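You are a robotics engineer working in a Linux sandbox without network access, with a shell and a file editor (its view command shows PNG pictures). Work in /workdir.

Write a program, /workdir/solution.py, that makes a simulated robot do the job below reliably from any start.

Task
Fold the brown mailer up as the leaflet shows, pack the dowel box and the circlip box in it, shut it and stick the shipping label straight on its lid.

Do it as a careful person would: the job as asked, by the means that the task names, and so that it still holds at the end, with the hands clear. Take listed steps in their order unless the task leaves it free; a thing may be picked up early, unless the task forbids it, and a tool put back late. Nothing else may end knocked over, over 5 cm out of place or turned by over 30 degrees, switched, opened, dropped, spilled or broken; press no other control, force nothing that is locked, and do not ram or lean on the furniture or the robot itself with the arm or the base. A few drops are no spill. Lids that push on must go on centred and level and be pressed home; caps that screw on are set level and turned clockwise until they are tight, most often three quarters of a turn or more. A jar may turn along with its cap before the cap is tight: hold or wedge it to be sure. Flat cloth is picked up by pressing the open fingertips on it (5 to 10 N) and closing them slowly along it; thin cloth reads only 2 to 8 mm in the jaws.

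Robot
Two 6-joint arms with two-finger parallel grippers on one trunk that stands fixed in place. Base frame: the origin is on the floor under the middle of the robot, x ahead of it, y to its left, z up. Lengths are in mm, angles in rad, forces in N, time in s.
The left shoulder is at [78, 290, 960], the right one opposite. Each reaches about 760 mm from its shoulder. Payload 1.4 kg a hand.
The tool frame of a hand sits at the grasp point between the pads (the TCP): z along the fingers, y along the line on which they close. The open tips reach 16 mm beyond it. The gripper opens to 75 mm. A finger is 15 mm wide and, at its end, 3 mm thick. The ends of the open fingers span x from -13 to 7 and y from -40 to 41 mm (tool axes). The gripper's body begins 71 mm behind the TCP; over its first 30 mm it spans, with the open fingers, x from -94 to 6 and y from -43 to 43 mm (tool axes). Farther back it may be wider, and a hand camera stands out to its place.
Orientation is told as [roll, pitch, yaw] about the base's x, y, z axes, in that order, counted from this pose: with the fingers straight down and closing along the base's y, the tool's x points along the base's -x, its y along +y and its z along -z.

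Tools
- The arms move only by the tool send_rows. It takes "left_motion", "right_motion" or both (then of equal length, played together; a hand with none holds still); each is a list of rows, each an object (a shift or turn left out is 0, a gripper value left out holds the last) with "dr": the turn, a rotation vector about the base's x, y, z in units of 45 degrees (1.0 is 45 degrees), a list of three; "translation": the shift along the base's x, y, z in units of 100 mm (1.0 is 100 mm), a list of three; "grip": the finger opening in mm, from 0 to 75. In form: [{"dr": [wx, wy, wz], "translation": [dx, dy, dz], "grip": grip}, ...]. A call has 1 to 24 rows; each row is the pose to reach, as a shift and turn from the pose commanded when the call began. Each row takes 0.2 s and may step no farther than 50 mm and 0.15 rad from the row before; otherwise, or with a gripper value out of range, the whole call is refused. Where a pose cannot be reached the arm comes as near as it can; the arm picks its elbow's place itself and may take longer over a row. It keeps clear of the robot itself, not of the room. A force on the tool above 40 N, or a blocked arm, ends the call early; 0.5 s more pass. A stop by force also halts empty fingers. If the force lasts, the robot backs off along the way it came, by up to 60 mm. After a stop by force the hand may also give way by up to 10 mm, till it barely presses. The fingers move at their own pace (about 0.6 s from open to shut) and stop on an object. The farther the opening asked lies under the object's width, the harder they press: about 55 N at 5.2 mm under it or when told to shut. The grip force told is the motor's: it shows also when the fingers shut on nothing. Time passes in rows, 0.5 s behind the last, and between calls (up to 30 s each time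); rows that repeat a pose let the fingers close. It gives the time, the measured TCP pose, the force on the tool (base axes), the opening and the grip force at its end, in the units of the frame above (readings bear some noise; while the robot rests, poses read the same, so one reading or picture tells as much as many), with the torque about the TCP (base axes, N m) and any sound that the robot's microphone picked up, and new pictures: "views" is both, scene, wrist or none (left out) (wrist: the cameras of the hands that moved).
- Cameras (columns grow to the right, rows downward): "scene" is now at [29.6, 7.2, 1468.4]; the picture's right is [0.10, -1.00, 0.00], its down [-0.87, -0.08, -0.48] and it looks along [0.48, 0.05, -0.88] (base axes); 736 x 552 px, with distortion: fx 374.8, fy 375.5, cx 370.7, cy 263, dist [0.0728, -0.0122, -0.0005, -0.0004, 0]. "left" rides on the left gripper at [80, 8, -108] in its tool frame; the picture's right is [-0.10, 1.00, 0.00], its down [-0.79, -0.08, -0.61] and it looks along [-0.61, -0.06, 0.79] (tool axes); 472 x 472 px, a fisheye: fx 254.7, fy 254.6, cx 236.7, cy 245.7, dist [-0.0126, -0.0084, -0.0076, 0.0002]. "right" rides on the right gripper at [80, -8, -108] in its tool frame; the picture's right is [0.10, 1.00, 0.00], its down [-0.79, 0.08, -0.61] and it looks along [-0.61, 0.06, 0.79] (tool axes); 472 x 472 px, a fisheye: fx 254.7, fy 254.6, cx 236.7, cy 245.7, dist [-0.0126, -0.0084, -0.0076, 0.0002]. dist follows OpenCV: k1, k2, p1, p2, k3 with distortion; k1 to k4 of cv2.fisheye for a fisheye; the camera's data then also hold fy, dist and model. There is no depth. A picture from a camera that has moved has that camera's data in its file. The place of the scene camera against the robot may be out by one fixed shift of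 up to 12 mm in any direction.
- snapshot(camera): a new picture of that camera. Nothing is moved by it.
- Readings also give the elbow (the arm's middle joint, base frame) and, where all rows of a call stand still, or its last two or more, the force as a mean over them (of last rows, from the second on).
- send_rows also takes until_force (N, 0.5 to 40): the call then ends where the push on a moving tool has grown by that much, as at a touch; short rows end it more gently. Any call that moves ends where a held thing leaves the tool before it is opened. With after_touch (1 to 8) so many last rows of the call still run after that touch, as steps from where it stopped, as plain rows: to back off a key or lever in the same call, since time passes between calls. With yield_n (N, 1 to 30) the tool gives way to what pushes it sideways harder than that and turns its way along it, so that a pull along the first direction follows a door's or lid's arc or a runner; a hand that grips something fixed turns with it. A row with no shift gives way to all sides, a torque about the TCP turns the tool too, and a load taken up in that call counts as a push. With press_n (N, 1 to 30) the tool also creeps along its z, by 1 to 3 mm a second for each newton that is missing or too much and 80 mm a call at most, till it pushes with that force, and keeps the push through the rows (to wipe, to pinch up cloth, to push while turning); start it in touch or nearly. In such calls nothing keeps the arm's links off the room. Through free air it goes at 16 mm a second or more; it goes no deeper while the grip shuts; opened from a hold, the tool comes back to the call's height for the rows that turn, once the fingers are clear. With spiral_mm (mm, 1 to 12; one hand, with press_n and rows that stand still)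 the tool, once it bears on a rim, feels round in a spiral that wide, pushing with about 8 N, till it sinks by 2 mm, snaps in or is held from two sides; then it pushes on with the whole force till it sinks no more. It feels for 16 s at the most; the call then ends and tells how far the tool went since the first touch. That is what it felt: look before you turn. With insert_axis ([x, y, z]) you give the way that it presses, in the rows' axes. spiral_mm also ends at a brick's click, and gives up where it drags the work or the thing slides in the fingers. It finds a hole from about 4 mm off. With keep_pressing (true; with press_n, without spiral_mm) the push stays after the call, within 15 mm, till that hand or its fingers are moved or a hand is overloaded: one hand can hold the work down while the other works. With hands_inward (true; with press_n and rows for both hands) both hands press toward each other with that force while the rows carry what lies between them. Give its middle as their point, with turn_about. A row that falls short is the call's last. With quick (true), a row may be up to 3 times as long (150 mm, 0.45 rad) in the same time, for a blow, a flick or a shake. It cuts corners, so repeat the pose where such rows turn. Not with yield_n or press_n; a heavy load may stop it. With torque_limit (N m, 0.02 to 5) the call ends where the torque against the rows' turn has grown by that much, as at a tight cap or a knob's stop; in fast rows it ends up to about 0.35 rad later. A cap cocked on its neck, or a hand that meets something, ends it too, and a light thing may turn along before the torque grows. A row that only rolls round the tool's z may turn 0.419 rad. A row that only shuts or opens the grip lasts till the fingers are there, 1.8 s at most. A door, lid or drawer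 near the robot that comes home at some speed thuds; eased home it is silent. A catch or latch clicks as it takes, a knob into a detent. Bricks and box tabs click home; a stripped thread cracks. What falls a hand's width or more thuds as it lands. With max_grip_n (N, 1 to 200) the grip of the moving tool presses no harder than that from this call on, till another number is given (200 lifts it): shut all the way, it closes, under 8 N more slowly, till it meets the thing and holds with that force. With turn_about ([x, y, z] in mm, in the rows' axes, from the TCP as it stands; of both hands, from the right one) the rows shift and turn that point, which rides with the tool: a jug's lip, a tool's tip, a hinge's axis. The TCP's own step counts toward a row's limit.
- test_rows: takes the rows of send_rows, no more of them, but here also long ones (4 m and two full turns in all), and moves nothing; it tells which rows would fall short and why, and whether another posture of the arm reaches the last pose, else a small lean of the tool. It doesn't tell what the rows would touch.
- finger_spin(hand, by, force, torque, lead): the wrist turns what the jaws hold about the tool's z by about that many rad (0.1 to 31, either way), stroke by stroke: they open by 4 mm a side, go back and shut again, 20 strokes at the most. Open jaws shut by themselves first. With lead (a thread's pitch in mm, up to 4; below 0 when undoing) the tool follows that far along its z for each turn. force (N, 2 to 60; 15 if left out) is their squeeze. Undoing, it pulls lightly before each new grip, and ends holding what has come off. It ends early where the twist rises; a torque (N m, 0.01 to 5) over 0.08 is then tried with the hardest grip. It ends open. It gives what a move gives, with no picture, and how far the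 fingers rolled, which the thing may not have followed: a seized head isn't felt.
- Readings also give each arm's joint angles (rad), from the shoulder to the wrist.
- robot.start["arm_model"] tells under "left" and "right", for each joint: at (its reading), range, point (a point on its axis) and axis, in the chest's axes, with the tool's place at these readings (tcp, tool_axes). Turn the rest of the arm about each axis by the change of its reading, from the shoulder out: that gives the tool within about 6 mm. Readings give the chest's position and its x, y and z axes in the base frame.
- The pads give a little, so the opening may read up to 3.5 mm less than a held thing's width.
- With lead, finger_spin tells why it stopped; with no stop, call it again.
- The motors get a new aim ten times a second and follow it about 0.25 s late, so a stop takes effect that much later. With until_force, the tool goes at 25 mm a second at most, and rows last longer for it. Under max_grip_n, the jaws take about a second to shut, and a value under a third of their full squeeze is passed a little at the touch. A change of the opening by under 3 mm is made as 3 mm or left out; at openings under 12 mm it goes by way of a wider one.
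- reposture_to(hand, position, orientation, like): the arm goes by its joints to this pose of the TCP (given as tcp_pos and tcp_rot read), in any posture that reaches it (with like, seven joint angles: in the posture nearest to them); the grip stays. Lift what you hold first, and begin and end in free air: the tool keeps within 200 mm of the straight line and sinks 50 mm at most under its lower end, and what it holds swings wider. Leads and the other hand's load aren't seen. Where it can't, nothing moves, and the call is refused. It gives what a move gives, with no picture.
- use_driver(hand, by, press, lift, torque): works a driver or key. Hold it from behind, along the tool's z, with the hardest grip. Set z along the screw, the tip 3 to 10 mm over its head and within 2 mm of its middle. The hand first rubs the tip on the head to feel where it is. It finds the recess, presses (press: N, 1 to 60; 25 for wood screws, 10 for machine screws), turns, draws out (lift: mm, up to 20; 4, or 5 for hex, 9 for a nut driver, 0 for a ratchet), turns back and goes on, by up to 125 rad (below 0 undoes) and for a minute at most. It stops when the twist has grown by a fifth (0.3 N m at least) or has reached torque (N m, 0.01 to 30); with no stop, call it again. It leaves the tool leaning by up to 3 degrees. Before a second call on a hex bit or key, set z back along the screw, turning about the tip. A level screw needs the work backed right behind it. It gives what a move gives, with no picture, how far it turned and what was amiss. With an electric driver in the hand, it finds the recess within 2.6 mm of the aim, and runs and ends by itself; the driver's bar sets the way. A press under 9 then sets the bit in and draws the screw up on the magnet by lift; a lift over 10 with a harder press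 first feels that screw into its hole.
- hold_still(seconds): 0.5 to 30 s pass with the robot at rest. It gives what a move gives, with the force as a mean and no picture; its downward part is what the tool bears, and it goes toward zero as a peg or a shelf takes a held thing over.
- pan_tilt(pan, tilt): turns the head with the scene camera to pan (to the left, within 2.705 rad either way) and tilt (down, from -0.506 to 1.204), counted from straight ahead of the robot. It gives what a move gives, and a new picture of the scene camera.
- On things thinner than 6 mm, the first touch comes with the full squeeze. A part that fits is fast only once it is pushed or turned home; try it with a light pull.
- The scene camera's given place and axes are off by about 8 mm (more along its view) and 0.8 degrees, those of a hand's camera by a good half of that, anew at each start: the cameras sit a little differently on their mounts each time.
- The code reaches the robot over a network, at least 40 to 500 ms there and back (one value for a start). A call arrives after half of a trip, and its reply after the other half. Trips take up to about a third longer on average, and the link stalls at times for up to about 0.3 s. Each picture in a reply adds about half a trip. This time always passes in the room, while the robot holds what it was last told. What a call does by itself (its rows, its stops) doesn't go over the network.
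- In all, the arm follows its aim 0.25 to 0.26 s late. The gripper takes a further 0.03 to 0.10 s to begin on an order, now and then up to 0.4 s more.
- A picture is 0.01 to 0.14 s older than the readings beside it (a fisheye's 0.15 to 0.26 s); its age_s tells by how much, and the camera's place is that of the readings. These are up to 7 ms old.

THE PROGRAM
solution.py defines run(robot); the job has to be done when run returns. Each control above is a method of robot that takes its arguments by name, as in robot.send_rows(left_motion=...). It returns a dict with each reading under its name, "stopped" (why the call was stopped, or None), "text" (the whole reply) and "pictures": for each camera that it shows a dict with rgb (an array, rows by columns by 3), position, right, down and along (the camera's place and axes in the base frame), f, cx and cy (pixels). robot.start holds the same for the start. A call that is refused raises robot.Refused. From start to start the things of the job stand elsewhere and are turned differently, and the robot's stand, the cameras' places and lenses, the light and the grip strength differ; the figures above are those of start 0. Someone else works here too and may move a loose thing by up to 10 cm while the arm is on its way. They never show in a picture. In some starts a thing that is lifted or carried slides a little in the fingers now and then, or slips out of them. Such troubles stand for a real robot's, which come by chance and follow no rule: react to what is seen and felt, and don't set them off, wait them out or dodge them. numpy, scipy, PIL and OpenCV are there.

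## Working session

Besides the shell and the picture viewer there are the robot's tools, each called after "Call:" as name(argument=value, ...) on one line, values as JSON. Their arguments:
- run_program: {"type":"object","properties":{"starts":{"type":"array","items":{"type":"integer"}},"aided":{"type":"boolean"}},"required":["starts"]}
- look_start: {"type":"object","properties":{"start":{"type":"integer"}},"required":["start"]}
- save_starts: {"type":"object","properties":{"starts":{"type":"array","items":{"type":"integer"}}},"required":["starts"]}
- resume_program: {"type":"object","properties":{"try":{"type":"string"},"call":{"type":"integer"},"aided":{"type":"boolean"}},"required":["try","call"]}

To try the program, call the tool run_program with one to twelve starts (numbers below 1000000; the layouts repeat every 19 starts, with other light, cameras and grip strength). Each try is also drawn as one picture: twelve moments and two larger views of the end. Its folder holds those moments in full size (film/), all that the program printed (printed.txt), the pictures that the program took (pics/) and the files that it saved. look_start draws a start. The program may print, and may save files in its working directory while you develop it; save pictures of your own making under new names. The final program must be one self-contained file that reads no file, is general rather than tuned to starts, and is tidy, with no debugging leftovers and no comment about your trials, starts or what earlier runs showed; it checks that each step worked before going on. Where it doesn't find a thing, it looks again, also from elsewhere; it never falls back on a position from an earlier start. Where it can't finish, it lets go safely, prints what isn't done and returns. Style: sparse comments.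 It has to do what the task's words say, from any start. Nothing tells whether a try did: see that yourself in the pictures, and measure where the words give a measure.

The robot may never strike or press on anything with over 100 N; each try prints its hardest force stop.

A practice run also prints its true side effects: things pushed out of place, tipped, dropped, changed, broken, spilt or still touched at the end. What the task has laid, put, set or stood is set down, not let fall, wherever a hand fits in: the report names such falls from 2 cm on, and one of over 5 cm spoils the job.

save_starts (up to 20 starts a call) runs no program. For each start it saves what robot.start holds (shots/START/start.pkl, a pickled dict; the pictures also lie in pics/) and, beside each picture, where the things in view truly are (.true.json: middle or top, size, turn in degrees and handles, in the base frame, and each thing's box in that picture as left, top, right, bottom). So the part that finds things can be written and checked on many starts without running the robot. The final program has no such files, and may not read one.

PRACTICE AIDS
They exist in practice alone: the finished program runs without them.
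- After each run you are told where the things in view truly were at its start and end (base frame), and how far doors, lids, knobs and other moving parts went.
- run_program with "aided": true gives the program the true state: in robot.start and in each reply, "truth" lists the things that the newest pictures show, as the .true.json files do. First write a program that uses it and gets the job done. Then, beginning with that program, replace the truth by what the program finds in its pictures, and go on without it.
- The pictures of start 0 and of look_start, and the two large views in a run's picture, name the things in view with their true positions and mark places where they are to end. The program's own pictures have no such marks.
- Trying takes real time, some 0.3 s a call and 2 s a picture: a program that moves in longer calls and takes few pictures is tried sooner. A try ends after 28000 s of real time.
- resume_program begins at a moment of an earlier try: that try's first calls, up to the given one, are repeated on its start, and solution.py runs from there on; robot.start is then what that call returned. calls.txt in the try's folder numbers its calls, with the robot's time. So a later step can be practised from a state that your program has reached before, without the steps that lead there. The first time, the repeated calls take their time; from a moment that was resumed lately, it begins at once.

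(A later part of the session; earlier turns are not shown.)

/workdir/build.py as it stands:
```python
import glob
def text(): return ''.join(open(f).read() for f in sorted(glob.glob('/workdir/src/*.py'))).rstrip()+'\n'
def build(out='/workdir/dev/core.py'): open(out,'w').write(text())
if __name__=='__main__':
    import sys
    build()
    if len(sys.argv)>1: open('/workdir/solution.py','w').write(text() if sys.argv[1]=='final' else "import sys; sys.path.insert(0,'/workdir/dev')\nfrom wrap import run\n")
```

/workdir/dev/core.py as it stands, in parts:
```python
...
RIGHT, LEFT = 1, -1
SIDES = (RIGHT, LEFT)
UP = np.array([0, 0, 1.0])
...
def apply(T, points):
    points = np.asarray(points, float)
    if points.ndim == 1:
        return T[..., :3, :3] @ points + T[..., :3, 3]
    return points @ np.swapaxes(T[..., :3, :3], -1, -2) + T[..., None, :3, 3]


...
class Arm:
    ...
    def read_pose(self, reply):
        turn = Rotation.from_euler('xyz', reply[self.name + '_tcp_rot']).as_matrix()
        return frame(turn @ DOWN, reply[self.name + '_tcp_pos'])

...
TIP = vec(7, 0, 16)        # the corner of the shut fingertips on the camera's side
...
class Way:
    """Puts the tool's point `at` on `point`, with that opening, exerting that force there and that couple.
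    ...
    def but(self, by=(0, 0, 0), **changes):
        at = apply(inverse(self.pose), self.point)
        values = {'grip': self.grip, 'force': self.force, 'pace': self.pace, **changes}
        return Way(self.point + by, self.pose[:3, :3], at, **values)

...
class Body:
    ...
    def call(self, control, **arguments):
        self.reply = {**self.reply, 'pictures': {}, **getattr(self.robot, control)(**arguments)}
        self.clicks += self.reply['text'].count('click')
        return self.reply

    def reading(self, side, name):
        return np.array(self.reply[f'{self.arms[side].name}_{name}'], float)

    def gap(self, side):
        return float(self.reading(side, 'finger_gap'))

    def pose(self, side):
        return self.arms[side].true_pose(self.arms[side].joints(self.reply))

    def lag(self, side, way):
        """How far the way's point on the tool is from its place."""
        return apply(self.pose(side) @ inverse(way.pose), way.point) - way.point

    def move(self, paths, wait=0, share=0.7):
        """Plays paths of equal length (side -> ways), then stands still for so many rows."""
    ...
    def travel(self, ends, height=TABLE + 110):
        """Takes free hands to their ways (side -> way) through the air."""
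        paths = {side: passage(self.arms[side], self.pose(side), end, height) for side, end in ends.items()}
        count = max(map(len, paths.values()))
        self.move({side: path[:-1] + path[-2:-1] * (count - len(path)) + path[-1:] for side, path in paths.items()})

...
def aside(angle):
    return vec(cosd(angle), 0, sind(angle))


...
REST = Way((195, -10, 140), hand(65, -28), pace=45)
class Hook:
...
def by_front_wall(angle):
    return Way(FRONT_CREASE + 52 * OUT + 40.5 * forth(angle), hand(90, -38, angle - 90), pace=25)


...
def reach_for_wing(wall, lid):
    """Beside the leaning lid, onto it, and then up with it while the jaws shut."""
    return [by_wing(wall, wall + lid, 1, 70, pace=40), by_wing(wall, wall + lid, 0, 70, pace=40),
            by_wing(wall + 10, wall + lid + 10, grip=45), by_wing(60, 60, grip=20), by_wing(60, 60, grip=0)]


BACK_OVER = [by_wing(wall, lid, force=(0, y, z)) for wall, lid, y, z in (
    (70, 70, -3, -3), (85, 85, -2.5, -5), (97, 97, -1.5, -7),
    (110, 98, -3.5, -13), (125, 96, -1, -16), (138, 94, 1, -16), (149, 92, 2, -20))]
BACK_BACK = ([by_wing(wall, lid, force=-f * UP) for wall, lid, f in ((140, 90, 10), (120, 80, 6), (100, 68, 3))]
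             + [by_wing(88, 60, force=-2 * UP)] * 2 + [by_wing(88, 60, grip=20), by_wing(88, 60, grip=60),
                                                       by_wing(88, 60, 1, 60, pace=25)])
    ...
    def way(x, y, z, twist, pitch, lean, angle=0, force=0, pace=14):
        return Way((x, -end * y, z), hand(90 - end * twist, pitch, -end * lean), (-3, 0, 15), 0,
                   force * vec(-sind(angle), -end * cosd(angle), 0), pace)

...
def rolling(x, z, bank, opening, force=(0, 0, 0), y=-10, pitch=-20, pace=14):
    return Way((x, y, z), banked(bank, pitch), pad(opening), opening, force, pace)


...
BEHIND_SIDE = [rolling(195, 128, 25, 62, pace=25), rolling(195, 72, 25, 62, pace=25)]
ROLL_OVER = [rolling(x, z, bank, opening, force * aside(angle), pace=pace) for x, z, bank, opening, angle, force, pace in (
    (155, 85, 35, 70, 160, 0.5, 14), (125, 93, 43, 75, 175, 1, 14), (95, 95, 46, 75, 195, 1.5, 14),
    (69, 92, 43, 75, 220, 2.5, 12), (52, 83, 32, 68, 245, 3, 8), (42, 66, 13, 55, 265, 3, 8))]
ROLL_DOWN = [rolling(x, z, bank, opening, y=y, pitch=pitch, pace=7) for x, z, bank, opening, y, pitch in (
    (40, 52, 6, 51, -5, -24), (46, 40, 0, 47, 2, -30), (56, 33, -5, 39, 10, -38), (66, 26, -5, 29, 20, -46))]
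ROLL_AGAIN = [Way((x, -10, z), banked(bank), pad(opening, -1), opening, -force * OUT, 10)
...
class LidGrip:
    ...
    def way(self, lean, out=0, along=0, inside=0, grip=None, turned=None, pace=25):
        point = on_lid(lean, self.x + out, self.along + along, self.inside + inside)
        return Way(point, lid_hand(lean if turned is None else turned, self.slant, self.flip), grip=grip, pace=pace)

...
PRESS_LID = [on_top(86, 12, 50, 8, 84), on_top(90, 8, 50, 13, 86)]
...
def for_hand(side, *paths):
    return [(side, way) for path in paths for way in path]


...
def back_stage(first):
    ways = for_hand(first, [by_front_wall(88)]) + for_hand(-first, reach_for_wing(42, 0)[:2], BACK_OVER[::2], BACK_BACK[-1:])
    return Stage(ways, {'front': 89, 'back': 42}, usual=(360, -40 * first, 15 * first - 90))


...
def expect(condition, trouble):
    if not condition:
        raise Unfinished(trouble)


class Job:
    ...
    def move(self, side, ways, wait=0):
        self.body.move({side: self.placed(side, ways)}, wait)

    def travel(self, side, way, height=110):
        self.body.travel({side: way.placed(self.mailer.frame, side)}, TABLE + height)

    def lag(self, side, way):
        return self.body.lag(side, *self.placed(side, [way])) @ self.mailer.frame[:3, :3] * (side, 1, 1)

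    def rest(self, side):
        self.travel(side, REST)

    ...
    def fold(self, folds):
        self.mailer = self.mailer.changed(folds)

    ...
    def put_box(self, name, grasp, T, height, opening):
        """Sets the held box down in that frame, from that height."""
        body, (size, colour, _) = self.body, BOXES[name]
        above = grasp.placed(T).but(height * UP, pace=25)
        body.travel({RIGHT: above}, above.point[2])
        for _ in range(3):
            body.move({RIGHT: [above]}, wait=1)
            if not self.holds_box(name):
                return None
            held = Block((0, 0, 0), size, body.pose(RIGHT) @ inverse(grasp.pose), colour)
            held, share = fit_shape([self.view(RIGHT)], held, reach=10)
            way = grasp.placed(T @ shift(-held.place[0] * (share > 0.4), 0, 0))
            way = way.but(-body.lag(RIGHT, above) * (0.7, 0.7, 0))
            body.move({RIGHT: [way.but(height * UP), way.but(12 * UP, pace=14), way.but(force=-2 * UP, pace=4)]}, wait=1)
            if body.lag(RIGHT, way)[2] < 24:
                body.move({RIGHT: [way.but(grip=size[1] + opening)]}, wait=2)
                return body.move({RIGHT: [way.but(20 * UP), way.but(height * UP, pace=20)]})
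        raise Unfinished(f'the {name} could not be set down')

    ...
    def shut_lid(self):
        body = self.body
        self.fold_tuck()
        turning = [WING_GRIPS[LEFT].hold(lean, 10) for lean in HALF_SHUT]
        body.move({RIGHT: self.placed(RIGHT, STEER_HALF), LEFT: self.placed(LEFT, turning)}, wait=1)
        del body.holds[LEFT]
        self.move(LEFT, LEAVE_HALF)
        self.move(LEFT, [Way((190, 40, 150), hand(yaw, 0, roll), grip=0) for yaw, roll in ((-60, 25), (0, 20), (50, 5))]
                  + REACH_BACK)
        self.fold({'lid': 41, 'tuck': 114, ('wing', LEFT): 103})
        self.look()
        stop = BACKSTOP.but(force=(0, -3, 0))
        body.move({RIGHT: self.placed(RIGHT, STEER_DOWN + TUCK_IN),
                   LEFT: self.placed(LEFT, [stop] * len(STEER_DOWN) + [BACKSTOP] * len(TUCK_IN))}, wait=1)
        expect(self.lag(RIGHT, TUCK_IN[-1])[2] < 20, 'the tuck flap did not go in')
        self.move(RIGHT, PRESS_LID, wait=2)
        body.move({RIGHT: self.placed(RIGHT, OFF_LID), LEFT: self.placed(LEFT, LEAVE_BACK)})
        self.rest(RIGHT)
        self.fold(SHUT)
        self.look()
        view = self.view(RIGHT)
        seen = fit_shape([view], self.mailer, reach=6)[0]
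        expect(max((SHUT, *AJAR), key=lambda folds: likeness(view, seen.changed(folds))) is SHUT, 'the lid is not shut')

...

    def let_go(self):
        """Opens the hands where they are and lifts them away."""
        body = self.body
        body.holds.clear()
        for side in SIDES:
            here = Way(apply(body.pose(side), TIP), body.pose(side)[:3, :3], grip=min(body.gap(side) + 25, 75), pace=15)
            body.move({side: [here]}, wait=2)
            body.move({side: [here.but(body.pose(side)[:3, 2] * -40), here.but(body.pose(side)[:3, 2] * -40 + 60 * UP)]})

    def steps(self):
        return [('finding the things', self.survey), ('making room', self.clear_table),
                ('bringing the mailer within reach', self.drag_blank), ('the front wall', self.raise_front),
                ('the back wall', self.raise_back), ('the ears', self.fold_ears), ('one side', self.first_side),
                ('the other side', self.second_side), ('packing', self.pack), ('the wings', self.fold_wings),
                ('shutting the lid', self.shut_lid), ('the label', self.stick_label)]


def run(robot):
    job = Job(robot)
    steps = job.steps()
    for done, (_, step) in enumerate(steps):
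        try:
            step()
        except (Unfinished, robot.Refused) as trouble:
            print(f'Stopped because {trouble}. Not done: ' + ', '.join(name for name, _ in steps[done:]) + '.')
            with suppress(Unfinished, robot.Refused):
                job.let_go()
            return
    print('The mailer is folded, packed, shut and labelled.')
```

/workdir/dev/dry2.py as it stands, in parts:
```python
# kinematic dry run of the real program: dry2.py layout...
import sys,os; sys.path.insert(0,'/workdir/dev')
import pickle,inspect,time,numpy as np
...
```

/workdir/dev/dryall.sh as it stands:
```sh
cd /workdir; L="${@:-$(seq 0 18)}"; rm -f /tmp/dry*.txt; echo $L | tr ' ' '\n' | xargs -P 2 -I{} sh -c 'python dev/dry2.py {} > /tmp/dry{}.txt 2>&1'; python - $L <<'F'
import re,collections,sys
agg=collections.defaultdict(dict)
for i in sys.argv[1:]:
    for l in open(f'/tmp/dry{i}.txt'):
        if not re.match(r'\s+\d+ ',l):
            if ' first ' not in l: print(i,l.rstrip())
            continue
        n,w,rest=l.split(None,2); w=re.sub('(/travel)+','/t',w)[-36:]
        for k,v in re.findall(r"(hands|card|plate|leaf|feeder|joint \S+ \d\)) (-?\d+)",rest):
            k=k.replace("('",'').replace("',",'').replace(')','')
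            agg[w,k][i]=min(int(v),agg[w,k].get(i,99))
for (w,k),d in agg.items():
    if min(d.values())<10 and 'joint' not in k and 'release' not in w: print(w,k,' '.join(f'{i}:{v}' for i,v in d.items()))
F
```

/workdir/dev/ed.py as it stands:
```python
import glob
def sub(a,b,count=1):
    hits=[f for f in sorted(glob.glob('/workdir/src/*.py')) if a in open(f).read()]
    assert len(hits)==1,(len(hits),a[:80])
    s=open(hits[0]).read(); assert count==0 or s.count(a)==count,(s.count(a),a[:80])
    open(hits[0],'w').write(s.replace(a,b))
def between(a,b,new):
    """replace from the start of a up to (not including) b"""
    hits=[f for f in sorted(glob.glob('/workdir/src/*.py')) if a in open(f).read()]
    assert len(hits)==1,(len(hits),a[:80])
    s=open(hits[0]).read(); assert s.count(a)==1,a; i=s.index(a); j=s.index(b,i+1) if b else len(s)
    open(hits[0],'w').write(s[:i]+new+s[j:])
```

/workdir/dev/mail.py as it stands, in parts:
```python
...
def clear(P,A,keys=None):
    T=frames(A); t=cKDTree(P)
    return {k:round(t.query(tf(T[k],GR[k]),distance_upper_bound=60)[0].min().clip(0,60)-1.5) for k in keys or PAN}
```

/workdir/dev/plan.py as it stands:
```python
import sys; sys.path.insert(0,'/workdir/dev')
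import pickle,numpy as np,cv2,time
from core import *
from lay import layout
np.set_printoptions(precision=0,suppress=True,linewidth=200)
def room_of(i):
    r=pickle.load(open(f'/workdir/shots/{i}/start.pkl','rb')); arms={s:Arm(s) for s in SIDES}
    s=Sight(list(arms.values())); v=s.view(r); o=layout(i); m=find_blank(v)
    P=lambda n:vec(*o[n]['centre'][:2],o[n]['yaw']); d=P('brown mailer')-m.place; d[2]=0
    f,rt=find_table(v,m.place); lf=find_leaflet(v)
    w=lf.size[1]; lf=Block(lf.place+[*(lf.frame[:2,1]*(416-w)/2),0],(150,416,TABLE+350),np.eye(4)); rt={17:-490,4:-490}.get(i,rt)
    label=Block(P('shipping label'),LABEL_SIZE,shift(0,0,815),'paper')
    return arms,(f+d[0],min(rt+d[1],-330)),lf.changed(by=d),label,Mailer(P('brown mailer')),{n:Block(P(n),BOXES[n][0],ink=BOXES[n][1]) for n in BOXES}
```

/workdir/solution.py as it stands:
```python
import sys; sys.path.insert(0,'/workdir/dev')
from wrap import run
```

View /tmp/a.png

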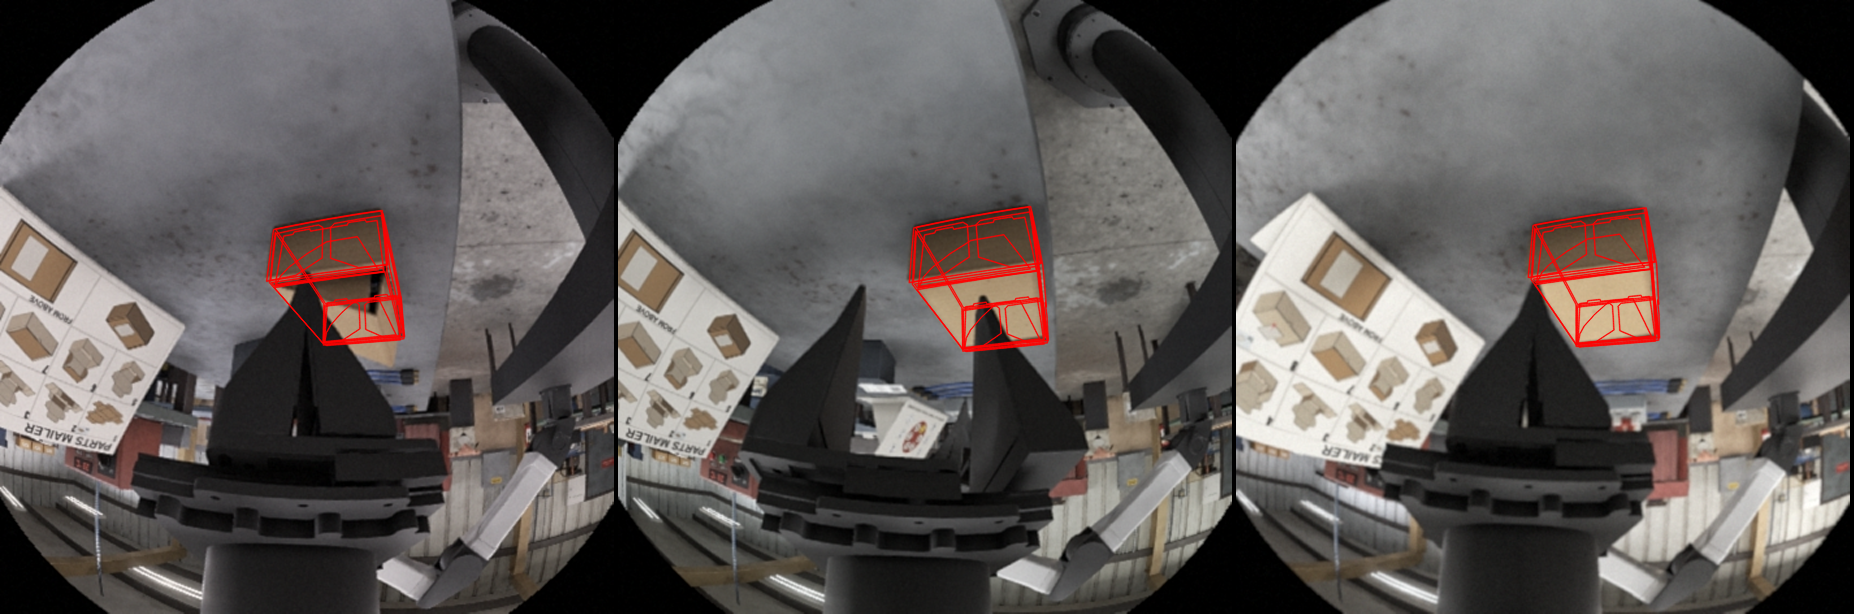

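```bash
cd /workdir; cat > /tmp/e2.py <<'E'
import sys; sys.path.insert(0,'/workdir/dev')
from ed import *
sub("""        self.move(RIGHT, PRESS_LID, wait=2)
""","""        self.move(RIGHT, PRESS_LID, wait=2)
        expect(self.lag(RIGHT, PRESS_LID[-1])[2] < 10, 'the lid did not go down')
""")
sub("        self.rest(RIGHT)\n        self.fold(SHUT)","        self.travel(RIGHT, REST.but(grip=0))\n        self.fold(SHUT)")
E
python /tmp/e2.py; sed -n '2,$p' dev/dryall.sh | sed '$d' | sed '1d' > /tmp/agg.py; sed -i '1i import re,collections,sys' /tmp/agg.py; python /tmp/agg.py $(seq 0 18) | cut -c1-200; cat dev/dry2.py | head -70; cat dev/verdict.py
```

```text
pack/pack_box/pick_box/t leaf 0:8
shut_lid/rest/t card 0:1 1:1 2:1 3:1 4:1 5:1 6:1 7:1 8:1 9:1 10:1 11:1 12:1 13:1 14:1 15:1 16:1 17:1 18:1
raise_front feeder 6:1 10:12 12:2
first_side/raise_side/hook feeder 7:3
# kinematic dry run of the real program: dry2.py layout...
import sys,os; sys.path.insert(0,'/workdir/dev')
import pickle,inspect,time,numpy as np
import core
from core import *
from plan import room_of
from scipy.spatial import cKDTree
class Refused(Exception): pass
def where(): return '/'.join(f.function for f in inspect.stack(0)[::-1] if f.filename.endswith('core.py') and f.function not in('move','send','call','<lambda>','<listcomp>','<dictcomp>'))[-50:]
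def dense(P):
    n=len(P); i=np.arange(n); return np.vstack([P]+[(P+P[(i+k)%n])/2 for k in (1,2,n//2,n//3)])
class Fake:
    Refused=Refused
    def __init__(s,i):
        s.start=pickle.load(open(f'/workdir/shots/{i}/start.pkl','rb')); s.t=0; s.n=0; s.pics=0
        s.arms={a.name:a for a in (Arm(1),Arm(-1))}; s.cmd={h:a.read_pose(s.start) for h,a in s.arms.items()}; s.g={h:75 for h in s.arms}; s.job=None; s.seen=set()
    def reply(s):
        r=dict(stopped=None,text='click' if 'seat_side' in where() else '',time_s=s.t,pictures={})
        for h,a in s.arms.items():
            T=s.cmd[h]; q=a.solve(T); e=a.side
            r.update({h+'_tcp_pos':T[:3,3],h+'_tcp_rot':Rotation.from_matrix(T[:3,:3]@DOWN).as_euler('xyz'),h+'_force':np.zeros(3),h+'_finger_gap':s.g[h],h+'_joint angles':[e*q[0],q[1],0,q[2],q[3],np.pi/2-e*q[4],-e*q[5]]})
        return r
    def snapshot(s,camera): s.n+=1; s.pics+=1; return s.reply()
    def pan_tilt(s,**k): s.n+=1; s.pics+=1; s.t+=1; return s.reply()
    def reposture_to(s,**k): s.n+=1; return s.reply()
    def hold_still(s,seconds): s.n+=1; s.t+=seconds; return s.reply()
    def send_rows(s,left_motion=None,right_motion=None,**k):
        s.n+=1; C=dict(s.cmd); rows={h:m for h,m in(('left',left_motion),('right',right_motion)) if m}; N=len(next(iter(rows.values()))); s.t+=.2*N+.5; worst=99; card=99; low=999; plate=99; jr=99; leaf=feed=99
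        wh=where(); tree=None
        assert N<=24 and len({len(m) for m in rows.values()})==1
        for i in range(N):
            for h,m in rows.items():
                T=frame(rotation(np.array(m[i]['dr'])*np.pi/4)@C[h][:3,:3],C[h][:3,3]+np.array(m[i]['translation'])*100); P=s.cmd[h]
                d=difference(P,T); assert np.linalg.norm(d[:3])<=50 and np.linalg.norm(d[3:])<=.15,(where(),d)
                s.cmd[h]=T; s.g[h]=m[i].get('grip',s.g[h]); q=s.arms[h].solve(T)
                if joint_room(q)<jr: jr=joint_room(q); jw=(h,int(np.minimum(q-LOWEST,HIGHEST-q).argmin()))
            if (i%2==0 or i==N-1) and not s.job.body.holds.get(99):
                cl={}
                for h,a in s.arms.items():
                    hold=s.job.body.holds.get(a.side)
                    q=a.solve(hold.pose) if hold else a.true_joints(a.solve(s.cmd[h]))
                    cl[h]=np.vstack([dense(p) for p in a.solids(q,s.g[h])[:-1]])
                    if h in rows:
                        plate=min(plate,CHEST.distance(cl[h]).min())
                        if s.job.room and wh.endswith('travel') and a.side not in s.job.body.holds and 'drag' not in wh and 'press' not in wh and 'hook' not in wh:
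                            if tree is None: tree=cKDTree(np.vstack([np.vstack([o.mean(0)+(o-o.mean(0))*t for t in np.linspace(.1,1,10)]) for o in s.job.mailer.outlines(1)]))
                            card=min(card,tree.query(cl[h])[0].min())
                        if s.job.room: leaf=min(leaf,s.job.room.leaflet.distance(cl[h]).min()); feed=min(feed,s.job.room.feeder.distance(cl[h]).min())
                worst=min(worst,cKDTree(cl['left']).query(cl['right'])[0].min())
        o=''
        if worst<20: o+=f' hands {worst:.0f}'
        if card<12: o+=f' card {card:.0f}'
        if plate<18: o+=f' plate {plate:.0f}'
        if jr<2: o+=f' joint {jw} {jr:.0f}'
        if leaf<15: o+=f' leaf {leaf:.0f}'
        if feed<15 and 'take_label' not in where(): o+=f' feeder {feed:.0f}'
        if o: print('  ',s.n,where(),o)
        return s.reply()
def go(i):
    f=Fake(i); job=f.job=Job(f); arms,table,lf,label,m,boxes=room_of(i)
    Job.view=lambda self,side=None: self.body.call('snapshot',camera='scene')
    def look(self,doubts=(),reach=10,choices=()): self.view(); self.fold(choices[0] if choices else {})
    core.colour_inside=lambda *a:999; core.likeness=lambda v,s:s.folds['lid']; Job.label_on_lid=lambda self:LAID
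    Job.look=look
    def pinch(self,side,ways,layers=None): self.move(side,ways,wait=3); return True
    Job.pinch=pinch; Job.holds_box=lambda self,n: True
    Body.lag=lambda *a: np.zeros(3)
    Sight.learn=lambda self,v,b:b; Sight.count=lambda *a:9
    core.find_blank=lambda v:m; core.find_label=lambda *a:label; core.find_table=lambda *a:table; core.find_leaflet=lambda v:lf
    pulled=[]; _pull=Room.pull
import pickle,sys,glob,numpy as np
def stream(f):
    with open(f,'rb') as h:
        while True:
            try: yield pickle.load(h)
            except EOFError: return
def short(n): return ''.join(w[0] for w in n.split()[2:]) if n.count(' ')>2 else 'lid'
for pat in sys.argv[1:]:
  for d in sorted(glob.glob('/workdir/runs/'+pat+'*')):
    A={};T={};M=None;t=0
    for n,c,r in stream(d+'/replies.pkl'):
        t=r['time_s']
        for x in r.get('truth',[]):
            if 'now' in x: A[short(x['name'])]=x['now']
            elif x['name']=='brown mailer': M=x
            elif 'yaw' in x and M: T[x['name']]=(x,M,n)
    if M is None: print(d,'no truth'); continue
    o=d.split('/')[-1]+f' n={n} t={t:.0f} '+' '.join(f'{k}={v:.0f}' for k,v in sorted(A.items()))
    for k in('dowel box','circlip box','shipping label'):
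        if k in T:
            x,m,n=T[k]; a=np.radians(m['yaw']); dx,dy=np.subtract(x['centre'][:2],m['centre'][:2])
            o+=f"\n    {k}@{n} X{dx*np.cos(a)+dy*np.sin(a):.0f} Y{-dx*np.sin(a)+dy*np.cos(a):.0f} z{x['centre'][2]:.0f} yaw{(x['yaw']-m['yaw']+90)%180-90:.0f} tilt{x['tilt']} {x['foot_top_z']}"
    print(o)
```

```bash
cd /workdir; python build.py dev; awk 'length>120{print FILENAME": "FNR": "length}' src/*.py; python - <<'E'
import ast,re,collections
s=open('/workdir/dev/core.py').read(); t=ast.parse(s)
names=[]
for n in ast.walk(t):
    if isinstance(n,(ast.FunctionDef,ast.ClassDef)): names.append(n.name)
    if isinstance(n,(ast.Import,ast.ImportFrom)): names+=[a.asname or a.name for a in n.names]
for n in t.body:
    if isinstance(n,ast.Assign): names+=[x.id for tg in n.targets for x in ast.walk(tg) if isinstance(x,ast.Name)]
for n in ast.walk(t):
    if isinstance(n,ast.Attribute) and isinstance(n.ctx,ast.Store): names.append(n.attr)
print([n for n in set(names) if len(re.findall(r'\b'+n+r'\b',s))<2])
for f in ast.walk(t):
    if isinstance(f,ast.FunctionDef):
        st={x.id for x in ast.walk(f) if isinstance(x,ast.Name) and isinstance(x.ctx,ast.Store)}|{a.arg for a in f.args.args}
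        ld={x.id for x in ast.walk(f) if isinstance(x,ast.Name) and isinstance(x.ctx,ast.Load)}
        if st-ld-{'_','self'}: print(f.name,st-ld-{'_','self'})
E
cat src/a_geometry.py src/e_sight.py
```

```text
src/g_paths.py: 204: 123
src/h_plan.py: 50: 125
src/i_job.py: 238: 121
src/i_job.py: 666: 121
['run']
changed {'folds'}
outlines {'layers'}
"""Folds a die-cut mailer, packs two boxes in it, shuts it and labels it.

Lengths are in mm, forces in N and angles in degrees (joint angles in rad).
The mailer's frame lies on the table under the middle of its floor, with X to
its right, Y toward its lid and Z up. Hand paths are written for the right hand
in that frame and mirrored for the left one.
"""
import re
from contextlib import suppress
from copy import copy
from functools import cache
from itertools import permutations, product

import cv2
import numpy as np
from scipy.ndimage import map_coordinates
from scipy.optimize import least_squares, lsq_linear
from scipy.spatial import cKDTree
from scipy.spatial.transform import Rotation

TABLE = 740.0
RIGHT, LEFT = 1, -1
SIDES = (RIGHT, LEFT)
UP = np.array([0, 0, 1.0])


class Unfinished(Exception):
    """A step that could not be completed."""


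class Stopped(Unfinished):
    """A hand met more force than the robot allows, also when it went slowly."""


# ---------------------------------------------------------------- geometry

def vec(*values):
    return np.array(values, float)


def sind(angle):
    return np.sin(np.radians(angle))


def cosd(angle):
    return np.cos(np.radians(angle))


def wrapped(angle, period=360):
    return (angle + period / 2) % period - period / 2


def offset(place, goal):
    """From one place (x, y, yaw) to another, turning the short way."""
    return vec(*(goal - place)[:2], wrapped(goal[2] - place[2]))


def axis_turn(i, j, angle):
    R = np.zeros(np.shape(angle) + (3, 3))
    R[..., 3 - i - j, 3 - i - j] = 1
    R[..., i, i] = R[..., j, j] = cosd(angle)
    R[..., j, i] = sind(angle)
    R[..., i, j] = -R[..., j, i]
    return R


def rx(angle):
    return axis_turn(1, 2, angle)


def ry(angle):
    return axis_turn(2, 0, angle)


def rz(angle):
    return axis_turn(0, 1, angle)


def rotation(vector):
    return cv2.Rodrigues(np.array(vector, float))[0]


def rotvec(R):
    return Rotation.from_matrix(R).as_rotvec()


def frame(R=np.eye(3), p=(0, 0, 0)):
    T = np.zeros(np.shape(R)[:-2] + (4, 4))
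    T[..., :3, :3] = R
    T[..., :3, 3] = p
    T[..., 3, 3] = 1
    return T


def shift(*p):
    return frame(p=p)


def nudge(error):
    return frame(rotation(error[3:]), error[:3])


def planar(place, z=TABLE):
    """Frame of a place (x, y, yaw), or of an array of places."""
    place = np.asarray(place, float)
    return frame(rz(place[..., 2]), place * [1, 1, 0] + [0, 0, z])


def inverse(T):
    return frame(T[:3, :3].T, -T[:3, :3].T @ T[:3, 3])


def apply(T, points):
    points = np.asarray(points, float)
    if points.ndim == 1:
        return T[..., :3, :3] @ points + T[..., :3, 3]
    return points @ np.swapaxes(T[..., :3, :3], -1, -2) + T[..., None, :3, 3]


def difference(A, B):
    return np.r_[B[:3, 3] - A[:3, 3], rotvec(B[:3, :3] @ A[:3, :3].T)]


def blend(A, B, t):
    d = difference(A, B) * t
    return frame(rotation(d[3:]) @ A[:3, :3], A[:3, 3] + d[:3])


def along_outline(corners, spacing):
    corners = np.array(corners, float)
    return np.vstack([np.linspace(a, b, int(np.linalg.norm(b - a) / spacing) + 1, endpoint=False)
                      for a, b in zip(corners, np.roll(corners, -1, 0))])


def cuboid(xs, ys, zs):
    return np.array(list(product(xs, ys, zs)), float)


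def cylinder(a, b, radius, rings=3):
    axis = vec(*b) - vec(*a)
    u, v = np.linalg.svd(axis[None])[2][1:]
    ring = [radius * (u * cosd(t) + v * sind(t)) for t in range(0, 360, 45)]
    return np.vstack([centre + ring for centre in np.linspace(a, b, rings)])


class Block:
    """A cuboid that stands on a plane; ink names the colour by which it shows."""

    folds = {}

    def __init__(self, place, size, plane=shift(0, 0, TABLE), ink=None):
        self.place, self.size, self.plane, self.ink = vec(*place), vec(*size), plane, ink

    @property
    def frame(self):
        return self.plane @ planar(self.place, 0)

    def changed(self, folds=(), by=(0, 0, 0)):
        return Block(self.place + by, self.size, self.plane, self.ink)

    def distance(self, points):
        out = abs(apply(inverse(self.frame), points) - (0, 0, self.size[2] / 2)) - self.size / 2
        return np.linalg.norm(np.maximum(out, 0), axis=-1) + np.minimum(out.max(-1), 0)

    def outlines(self, layers=2):
        x, y, z = self.size
        corners = cuboid((-x / 2, x / 2), (-y / 2, y / 2), (0, z))
        faces = ((1, 3, 7, 5), (0, 1, 3, 2), (4, 5, 7, 6), (0, 1, 5, 4), (2, 3, 7, 6))
        return [apply(self.frame, along_outline(corners[list(face)], 4)) for face in faces[:5 if z else 1]]


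# ---------------------------------------------------------------- calibration

SCENE_ERROR = vec(9, 9, 11, 0.012, 0.012, 0.012)
POSTURE_SCATTER = vec(0.7, 0.7, 0.7, 0.004, 0.004, 0.004)


class Sight:
    """Turns pictures into calibrated views, and learns the errors of arms and cameras from the flat blank."""

    def __init__(self, arms):
        self.arms = arms
        self.scene_error = np.zeros(6)
        self.tints = {}
        self.places = []
        self.sightings = []

    def camera_pose(self, arm, q, mount, error=None):
        if arm is None:
            return mount @ nudge(self.scene_error if error is None else error)
        error = arm.error if error is None else error
        return arm.true_pose(q, error) @ mount @ nudge(error[9:15])

    def view(self, reply, arm=None):
        name = arm.name if arm else 'scene'
        view = View(reply['pictures'][name])
        view.mounting = ((arm, arm.joints(reply), inverse(arm.read_pose(reply)) @ view.pose) if arm
                         else (None, None, view.pose))
        view.pose = self.camera_pose(*view.mounting)
        solids = [cuboid((x, x + 80), (y, y + 95), (877, 893))
                  for x in (-80, 0, 80) for y in range(-380, 380, 95)]
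        for other in self.arms:
            solids += other.solids(other.true_joints(other.joints(reply)), reply[other.name + '_finger_gap'])
        view.hide(solids)
        if name not in self.tints:
            self.tints[name] = view.tint()
        view.balance(*self.tints[name])
        return view

    def learn(self, views, blank):
        """Adds views of the blank at one place; gives the blank as then seen."""
        self.places.append(blank.place)
        for view in views:
            pose, covariance, share = fit_camera(view, blank)
            if share > 0.6:
                scatter = POSTURE_SCATTER * (1 if view.mounting[0] else 0.2)
                weight = np.linalg.inv(np.linalg.cholesky(covariance + np.diag(scatter ** 2)))
                self.sightings.append((view.mounting, len(self.places) - 1, pose, weight))
        self.adjust()
        for view in views:
            view.pose = self.camera_pose(*view.mounting)
        return Mailer(self.places[-1])

    def adjust(self):
        spread = np.r_[SCENE_ERROR, ARM_ERROR, ARM_ERROR]
        cuts = np.cumsum([len(SCENE_ERROR), len(ARM_ERROR), len(ARM_ERROR)])

        def misfit(values):
            scene, *errors, places = np.split(values, cuts)
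            parts = [values[:len(spread)] / spread]
            for mounting, place, pose, weight in self.sightings:
                error = errors[self.arms.index(mounting[0])] if mounting[0] else scene
                gap = inverse(self.camera_pose(*mounting, error)) @ planar(places.reshape(-1, 3)[place]) @ pose
                off = weight @ difference(np.eye(4), gap)
                parts.append(off / (1 + off @ off / 30) ** 0.25)
            return np.concatenate(parts)

        start = np.concatenate([self.scene_error, *[arm.error for arm in self.arms], *self.places])
        scale = np.r_[spread, [10, 10, 1] * len(self.places)]
        self.scene_error, *errors, places = np.split(least_squares(misfit, start, x_scale=scale, max_nfev=15).x, cuts)
        for arm, error in zip(self.arms, errors):
            arm.error = error
        self.places = list(places.reshape(-1, 3))

    def count(self, arm):
        return sum(mounting[0] is arm for mounting, *_ in self.sightings)
```

```bash
cd /workdir; cat > /tmp/e3.py <<'E'
import sys; sys.path.insert(0,'/workdir/dev')
from ed import *
between("ROLL_OVER = [","ROLL_DOWN = [",'''ROLL_OVER = [rolling(x, z, bank, opening, force * aside(angle), pace=pace)
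             for x, z, bank, opening, angle, force, pace in (
                 (155, 85, 35, 70, 160, 0.5, 14), (125, 93, 43, 75, 175, 1, 14), (95, 95, 46, 75, 195, 1.5, 14),
                 (69, 92, 43, 75, 220, 2.5, 12), (52, 83, 32, 68, 245, 3, 8), (42, 66, 13, 55, 265, 3, 8))]
''')
sub("""    ways = for_hand(first, [by_front_wall(88)]) + for_hand(-first, reach_for_wing(42, 0)[:2], BACK_OVER[::2], BACK_BACK[-1:])
""","""    ways = (for_hand(first, [by_front_wall(88)])
            + for_hand(-first, reach_for_wing(42, 0)[:2], BACK_OVER[::2], BACK_BACK[-1:]))
""")
sub("""            body.move({RIGHT: [way.but(height * UP), way.but(12 * UP, pace=14), way.but(force=-2 * UP, pace=4)]}, wait=1)
""","""            down = [way.but(height * UP), way.but(12 * UP, pace=14), way.but(force=-2 * UP, pace=4)]
            body.move({RIGHT: down}, wait=1)
""")
between("    def let_go(self):","    def steps(self):",'''    def let_go(self):
        """Sets down a box that is still held, opens the hands where they are and lifts them away."""
        body = self.body
        body.holds.clear()
        if any(map(self.holds_box, self.boxes)) and body.reading(RIGHT, 'grip_force') > 10:
            body.call('send_rows', right_motion=[{'translation': [0, 0, -row / 10]} for row in range(1, 19)],
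                      until_force=8)
            body.aims = {side: arm.read_pose(body.reply) for side, arm in body.arms.items()}
        for side in SIDES:
            T = body.pose(side)
            here = Way(apply(T, TIP), T[:3, :3], grip=min(body.gap(side) + 25, 75), pace=15)
            body.move({side: [here]}, wait=2)
            body.move({side: [here.but(-40 * T[:3, 2]), here.but(60 * UP - 40 * T[:3, 2])]})

''')
sub("        except (Unfinished, robot.Refused) as trouble:","        except (Unfinished, robot.Refused, ValueError) as trouble:")
E
python /tmp/e3.py; python build.py dev; echo '{}' > dev/cfg.json; awk 'length>120{print FILENAME": "FNR": "length}' src/*.py; python dev/dry2.py 0 | tail -3 | cut -c1-150; rm -rf /tmp/src_108; cp -r src /tmp/src_108
```

```text
   278 shut_lid/travel/travel  card 1
   281 stick_label/take_label/park/travel  joint ('left', 3) 0
0 first -1 lab (0, 26, 44)  0:21 1:22 2:27 3:58 4:32 5:69 6:67 7:65 8:60 9:49 10:39 11:71 | calls 321 pics 66 t 579 cpu 49
```

Call:
run_program(starts=[58,68,72,76,78,79,81,82,84,86,88,89], aided=true)

```text
start 58: the program ran to its end; ended at 957 s after 364 calls; force stops 0; side effects: none; picture: runs/108_start58/film.png
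truly, at the start (base frame, mm): brown mailer middle [459.0, 17.0, 741.0], turned 153.0 degrees; dowel box middle [549.0, -294.0, 748.0], turned 144.0 degrees; brown mailer inside top [457.0, 13.0, 743.0], turned 153.0 degrees; circlip box middle [353.0, -437.0, 749.0], turned -11.0 degrees; shipping label middle [518.0, 240.0, 815.0], turned -90.0 degrees; brown mailer right wall top middle [322.0, 85.0, 741.0], turned to 0.0 degrees (shut 90.0, open 0.0); brown mailer tuck flap middle [349.0, -204.0, 741.0], turned to -0.0 degrees (shut 90.0, open 0.0); brown mailer right inner wall middle [292.0, 100.0, 741.0], turned to 0.0 degrees (shut 90.0, open 0.0); brown mailer right outer wall middle [352.0, 70.0, 741.0], turned to -0.0 degrees (shut 90.0, open 0.0); brown mailer lid middle [384.0, -133.0, 741.0], turned to -0.0 degrees (shut 90.0, open 0.0); brown mailer right front ear middle [399.0, 140.0, 741.0], turned to -0.0 degrees (shut 90.0, open 0.0); brown mailer right back ear middle [325.0, -9.0, 741.0], turned to 0.0 degrees (shut 90.0, open 0.0); brown mailer right lid wing middle [295.0, -89.0, 741.0], turned to 0.0 degrees (shut 90.0, open 0.0); brown mailer left lid wing middle [473.0, -178.0, 741.0], turned to 0.0 degrees (shut 90.0, open 0.0); brown mailer back wall middle [421.0, -59.0, 741.0], turned to -0.0 degrees (shut 90.0, open 0.0); brown mailer front wall middle [497.0, 92.0, 741.0], turned to 0.0 degrees (shut 90.0, open 0.0)
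truly, at the end (base frame, mm): brown mailer middle [384.0, -11.0, 741.0], turned -91.0 degrees; brown mailer inside top [388.0, -11.0, 743.0], turned -91.0 degrees; circlip box middle [382.0, 22.0, 752.0], turned -1.0 degrees; shipping label middle [386.0, -30.0, 802.0], turned -93.0 degrees; lead boot middle [299.0, 445.0, 749.0], turned -90.0 degrees; lead boot middle [299.0, 500.0, 749.0], turned -90.0 degrees; lead boot middle [299.0, 555.0, 749.0], turned -90.0 degrees; ignition lead middle [450.0, 439.0, 745.0]; ignition lead middle [450.0, 494.0, 745.0]; ignition lead middle [450.0, 549.0, 745.0]; brown mailer right wall top middle [382.0, -96.0, 803.0], turned to 81.7 degrees (shut 90.0, open 0.0); brown mailer right front ear middle [351.0, -96.0, 771.0], turned to 89.5 degrees (shut 90.0, open 0.0); brown mailer right outer wall middle [382.0, -100.0, 772.0], turned to 89.6 degrees (shut 90.0, open 0.0); brown mailer right inner wall middle [382.0, -93.0, 774.0], turned to 97.5 degrees (shut 90.0, open 0.0); lead boot middle [601.0, 445.0, 749.0], turned -90.0 degrees; brown mailer left wall top middle [386.0, 74.0, 803.0], turned to 81.2 degrees (shut 90.0, open 0.0)
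truly, parts that move: brown mailer right wall top turns from 90 (shut) to 0 (open) degrees: 0 at the start, 0 to 92.1 on the way, 81.7 at the end; brown mailer tuck flap turns from 90 (shut) to 0 (open) degrees: -0 at the start, -0 to 115.5 on the way, 88.1 at the end; brown mailer right inner wall turns from 90 (shut) to 0 (open) degrees: 0 at the start, -3 to 109.7 on the way, 97.5 at the end; brown mailer right outer wall turns from 90 (shut) to 0 (open) degrees: -0 at the start, -0 to 90.4 on the way, 89.6 at the end; brown mailer lid turns from 90 (shut) to 0 (open) degrees: -0 at the start, -57.1 to 91.5 on the way, 91.5 at the end; brown mailer right front ear turns from 90 (shut) to 0 (open) degrees: -0 at the start, -73.3 to 156.1 on the way, 89.5 at the end; brown mailer right back ear turns from 90 (shut) to 0 (open) degrees: 0 at the start, -32 to 128.3 on the way, 89.5 at the end; brown mailer right lid wing turns from 90 (shut) to 0 (open) degrees: 0 at the start, -1.5 to 172 on the way, 101.4 at the end
end

start 68: the program ran to its end; ended at 832 s after 337 calls; force stops 0; side effects: none; picture: runs/108_start68/film.png
truly, at the start (base frame, mm): brown mailer middle [439.0, 31.0, 741.0], turned -83.0 degrees; dowel box middle [637.0, -212.0, 748.0], turned 139.0 degrees; brown mailer inside top [443.0, 31.0, 743.0], turned -83.0 degrees; circlip box middle [529.0, -292.0, 749.0], turned 0.0 degrees; shipping label middle [578.0, 273.0, 815.0], turned -69.0 degrees; brown mailer left front ear middle [344.0, 129.0, 741.0], turned to -0.0 degrees (shut 90.0, open 0.0); brown mailer front wall middle [356.0, 21.0, 741.0], turned to 0.0 degrees (shut 90.0, open 0.0); brown mailer left outer wall middle [425.0, 149.0, 741.0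], turned to -0.0 degrees (shut 90.0, open 0.0); brown mailer left wall top middle [421.0, 183.0, 741.0], turned to 0.0 degrees (shut 90.0, open 0.0); brown mailer left inner wall middle [418.0, 216.0, 741.0], turned to 0.0 degrees (shut 90.0, open 0.0); brown mailer left back ear middle [509.0, 148.0, 741.0], turned to 0.0 degrees (shut 90.0, open 0.0); brown mailer right front ear middle [369.0, -87.0, 741.0], turned to -0.0 degrees (shut 90.0, open 0.0); brown mailer back wall middle [523.0, 41.0, 741.0], turned to -0.0 degrees (shut 90.0, open 0.0); brown mailer right outer wall middle [453.0, -87.0, 741.0], turned to -0.0 degrees (shut 90.0, open 0.0); brown mailer right wall top middle [457.0, -121.0, 741.0], turned to 0.0 degrees (shut 90.0, open 0.0); brown mailer right back ear middle [534.0, -67.0, 741.0], turned to 0.0 degrees (shut 90.0, open 0.0)
truly, at the end (base frame, mm): brown mailer middle [368.0, -1.0, 741.0], turned -85.0 degrees; brown mailer inside top [372.0, 0.0, 743.0], turned -85.0 degrees; shipping label middle [373.0, -17.0, 802.0], turned -84.0 degrees; lead boot middle [349.0, 495.0, 749.0], turned -90.0 degrees; lead boot middle [349.0, 550.0, 749.0], turned -90.0 degrees; lead boot middle [349.0, 605.0, 749.0], turned -90.0 degrees; ignition lead middle [500.0, 489.0, 745.0]; ignition lead middle [500.0, 544.0, 745.0]; ignition lead middle [500.0, 599.0, 745.0]; brown mailer left wall top middle [361.0, 84.0, 803.0], turned to 87.9 degrees (shut 90.0, open 0.0); brown mailer right wall top middle [375.0, -86.0, 802.0], turned to 91.8 degrees (shut 90.0, open 0.0); brown mailer right front ear middle [345.0, -88.0, 771.0], turned to 89.5 degrees (shut 90.0, open 0.0); brown mailer left front ear middle [330.0, 81.0, 771.0], turned to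 89.5 degrees (shut 90.0, open 0.0); brown mailer left outer wall middle [360.0, 87.0, 772.0], turned to 89.5 degrees (shut 90.0, open 0.0); brown mailer right outer wall middle [376.0, -89.0, 772.0], turned to 89.6 degrees (shut 90.0, open 0.0); brown mailer left inner wall middle [361.0, 80.0, 773.0], turned to 91.4 degrees (shut 90.0, open 0.0)
truly, parts that move: brown mailer left front ear turns from 90 (shut) to 0 (open) degrees: -0 at the start, -75.6 to 153.3 on the way, 89.5 at the end; brown mailer front wall turns from 90 (shut) to 0 (open) degrees: 0 at the start, 0 to 160.3 on the way, 89.3 at the end; brown mailer left outer wall turns from 90 (shut) to 0 (open) degrees: -0 at the start, -0 to 90.5 on the way, 89.5 at the end; brown mailer left wall top turns from 90 (shut) to 0 (open) degrees: 0 at the start, 0 to 98.9 on the way, 87.9 at the end; brown mailer left inner wall turns from 90 (shut) to 0 (open) degrees: 0 at the start, -0.5 to 109 on the way, 91.4 at the end; brown mailer left back ear turns from 90 (shut) to 0 (open) degrees: 0 at the start, -30.5 to 153.9 on the way, 89.5 at the end; brown mailer right front ear turns from 90 (shut) to 0 (open) degrees: -0 at the start, -75.6 to 157.8 on the way, 89.5 at the end; brown mailer back wall turns from 90 (shut) to 0 (open) degrees: -0 at the start, -0 to 149.2 on the way, 91.1 at the end
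end

start 72: the program ran to its end; ended at 784 s after 339 calls; force stops 0; side effects: none; picture: runs/108_start72/film.png
truly, at the start (base frame, mm): brown mailer middle [468.0, -63.0, 741.0], turned -106.0 degrees; dowel box middle [565.0, -263.0, 748.0], turned -56.0 degrees; brown mailer inside top [472.0, -65.0, 743.0], turned -106.0 degrees; circlip box middle [450.0, -364.0, 749.0], turned -145.0 degrees; shipping label middle [529.0, 252.0, 815.0], turned -91.0 degrees; brown mailer front wall middle [387.0, -40.0, 741.0], turned to 0.0 degrees (shut 90.0, open 0.0); brown mailer left front ear middle [418.0, 64.0, 741.0], turned to -0.0 degrees (shut 90.0, open 0.0); brown mailer right front ear middle [359.0, -145.0, 741.0], turned to -0.0 degrees (shut 90.0, open 0.0); brown mailer left outer wall middle [501.0, 51.0, 741.0], turned to -0.0 degrees (shut 90.0, open 0.0); brown mailer left wall top middle [510.0, 84.0, 741.0], turned to 0.0 degrees (shut 90.0, open 0.0); brown mailer left inner wall middle [519.0, 116.0, 741.0], turned to 0.0 degrees (shut 90.0, open 0.0); brown mailer right outer wall middle [436.0, -178.0, 741.0], turned to -0.0 degrees (shut 90.0, open 0.0); brown mailer right wall top middle [427.0, -211.0, 741.0], turned to 0.0 degrees (shut 90.0, open 0.0); brown mailer back wall middle [550.0, -87.0, 741.0], turned to -0.0 degrees (shut 90.0, open 0.0); brown mailer left back ear middle [578.0, 18.0, 741.0], turned to 0.0 degrees (shut 90.0, open 0.0); brown mailer right inner wall middle [418.0, -243.0, 741.0], turned to 0.0 degrees (shut 90.0, open 0.0)
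truly, at the end (base frame, mm): brown mailer middle [365.0, -12.0, 741.0], turned -84.0 degrees; brown mailer inside top [369.0, -11.0, 743.0], turned -84.0 degrees; shipping label middle [367.0, -29.0, 802.0], turned -85.0 degrees; lead boot middle [349.0, 495.0, 749.0], turned -90.0 degrees; lead boot middle [349.0, 550.0, 749.0], turned -90.0 degrees; lead boot middle [349.0, 605.0, 749.0], turned -90.0 degrees; ignition lead middle [500.0, 489.0, 745.0]; ignition lead middle [500.0, 544.0, 745.0]; ignition lead middle [500.0, 599.0, 745.0]; brown mailer right wall top middle [374.0, -96.0, 803.0], turned to 88.2 degrees (shut 90.0, open 0.0); brown mailer right front ear middle [344.0, -100.0, 771.0], turned to 89.5 degrees (shut 90.0, open 0.0); brown mailer right outer wall middle [375.0, -100.0, 772.0], turned to 89.5 degrees (shut 90.0, open 0.0); brown mailer right inner wall middle [374.0, -93.0, 773.0], turned to 91.1 degrees (shut 90.0, open 0.0); brown mailer left wall top middle [357.0, 73.0, 803.0], turned to 85.5 degrees (shut 90.0, open 0.0); brown mailer right back ear middle [404.0, -93.0, 770.0], turned to 89.5 degrees (shut 90.0, open 0.0)
truly, parts that move: brown mailer front wall turns from 90 (shut) to 0 (open) degrees: 0 at the start, 0 to 160.6 on the way, 89.3 at the end; brown mailer left front ear turns from 90 (shut) to 0 (open) degrees: -0 at the start, -76.8 to 155.6 on the way, 89.5 at the end; brown mailer right front ear turns from 90 (shut) to 0 (open) degrees: -0 at the start, -76.8 to 153.5 on the way, 89.5 at the end; brown mailer left outer wall turns from 90 (shut) to 0 (open) degrees: -0 at the start, -0 to 90.5 on the way, 89.6 at the end; brown mailer left wall top turns from 90 (shut) to 0 (open) degrees: 0 at the start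, 0 to 99.2 on the way, 85.5 at the end; brown mailer left inner wall turns from 90 (shut) to 0 (open) degrees: 0 at the start, -2.6 to 109.9 on the way, 93.8 at the end; brown mailer right outer wall turns from 90 (shut) to 0 (open) degrees: -0 at the start, -0 to 90.4 on the way, 89.5 at the end; brown mailer right wall top turns from 90 (shut) to 0 (open) degrees: 0 at the start, 0 to 98.8 on the way, 88.2 at the end
end

start 76: the program ran to its end; ended at 659 s after 305 calls; force stops 1, the hardest at 40 N; side effects: none; picture: runs/108_start76/film.png
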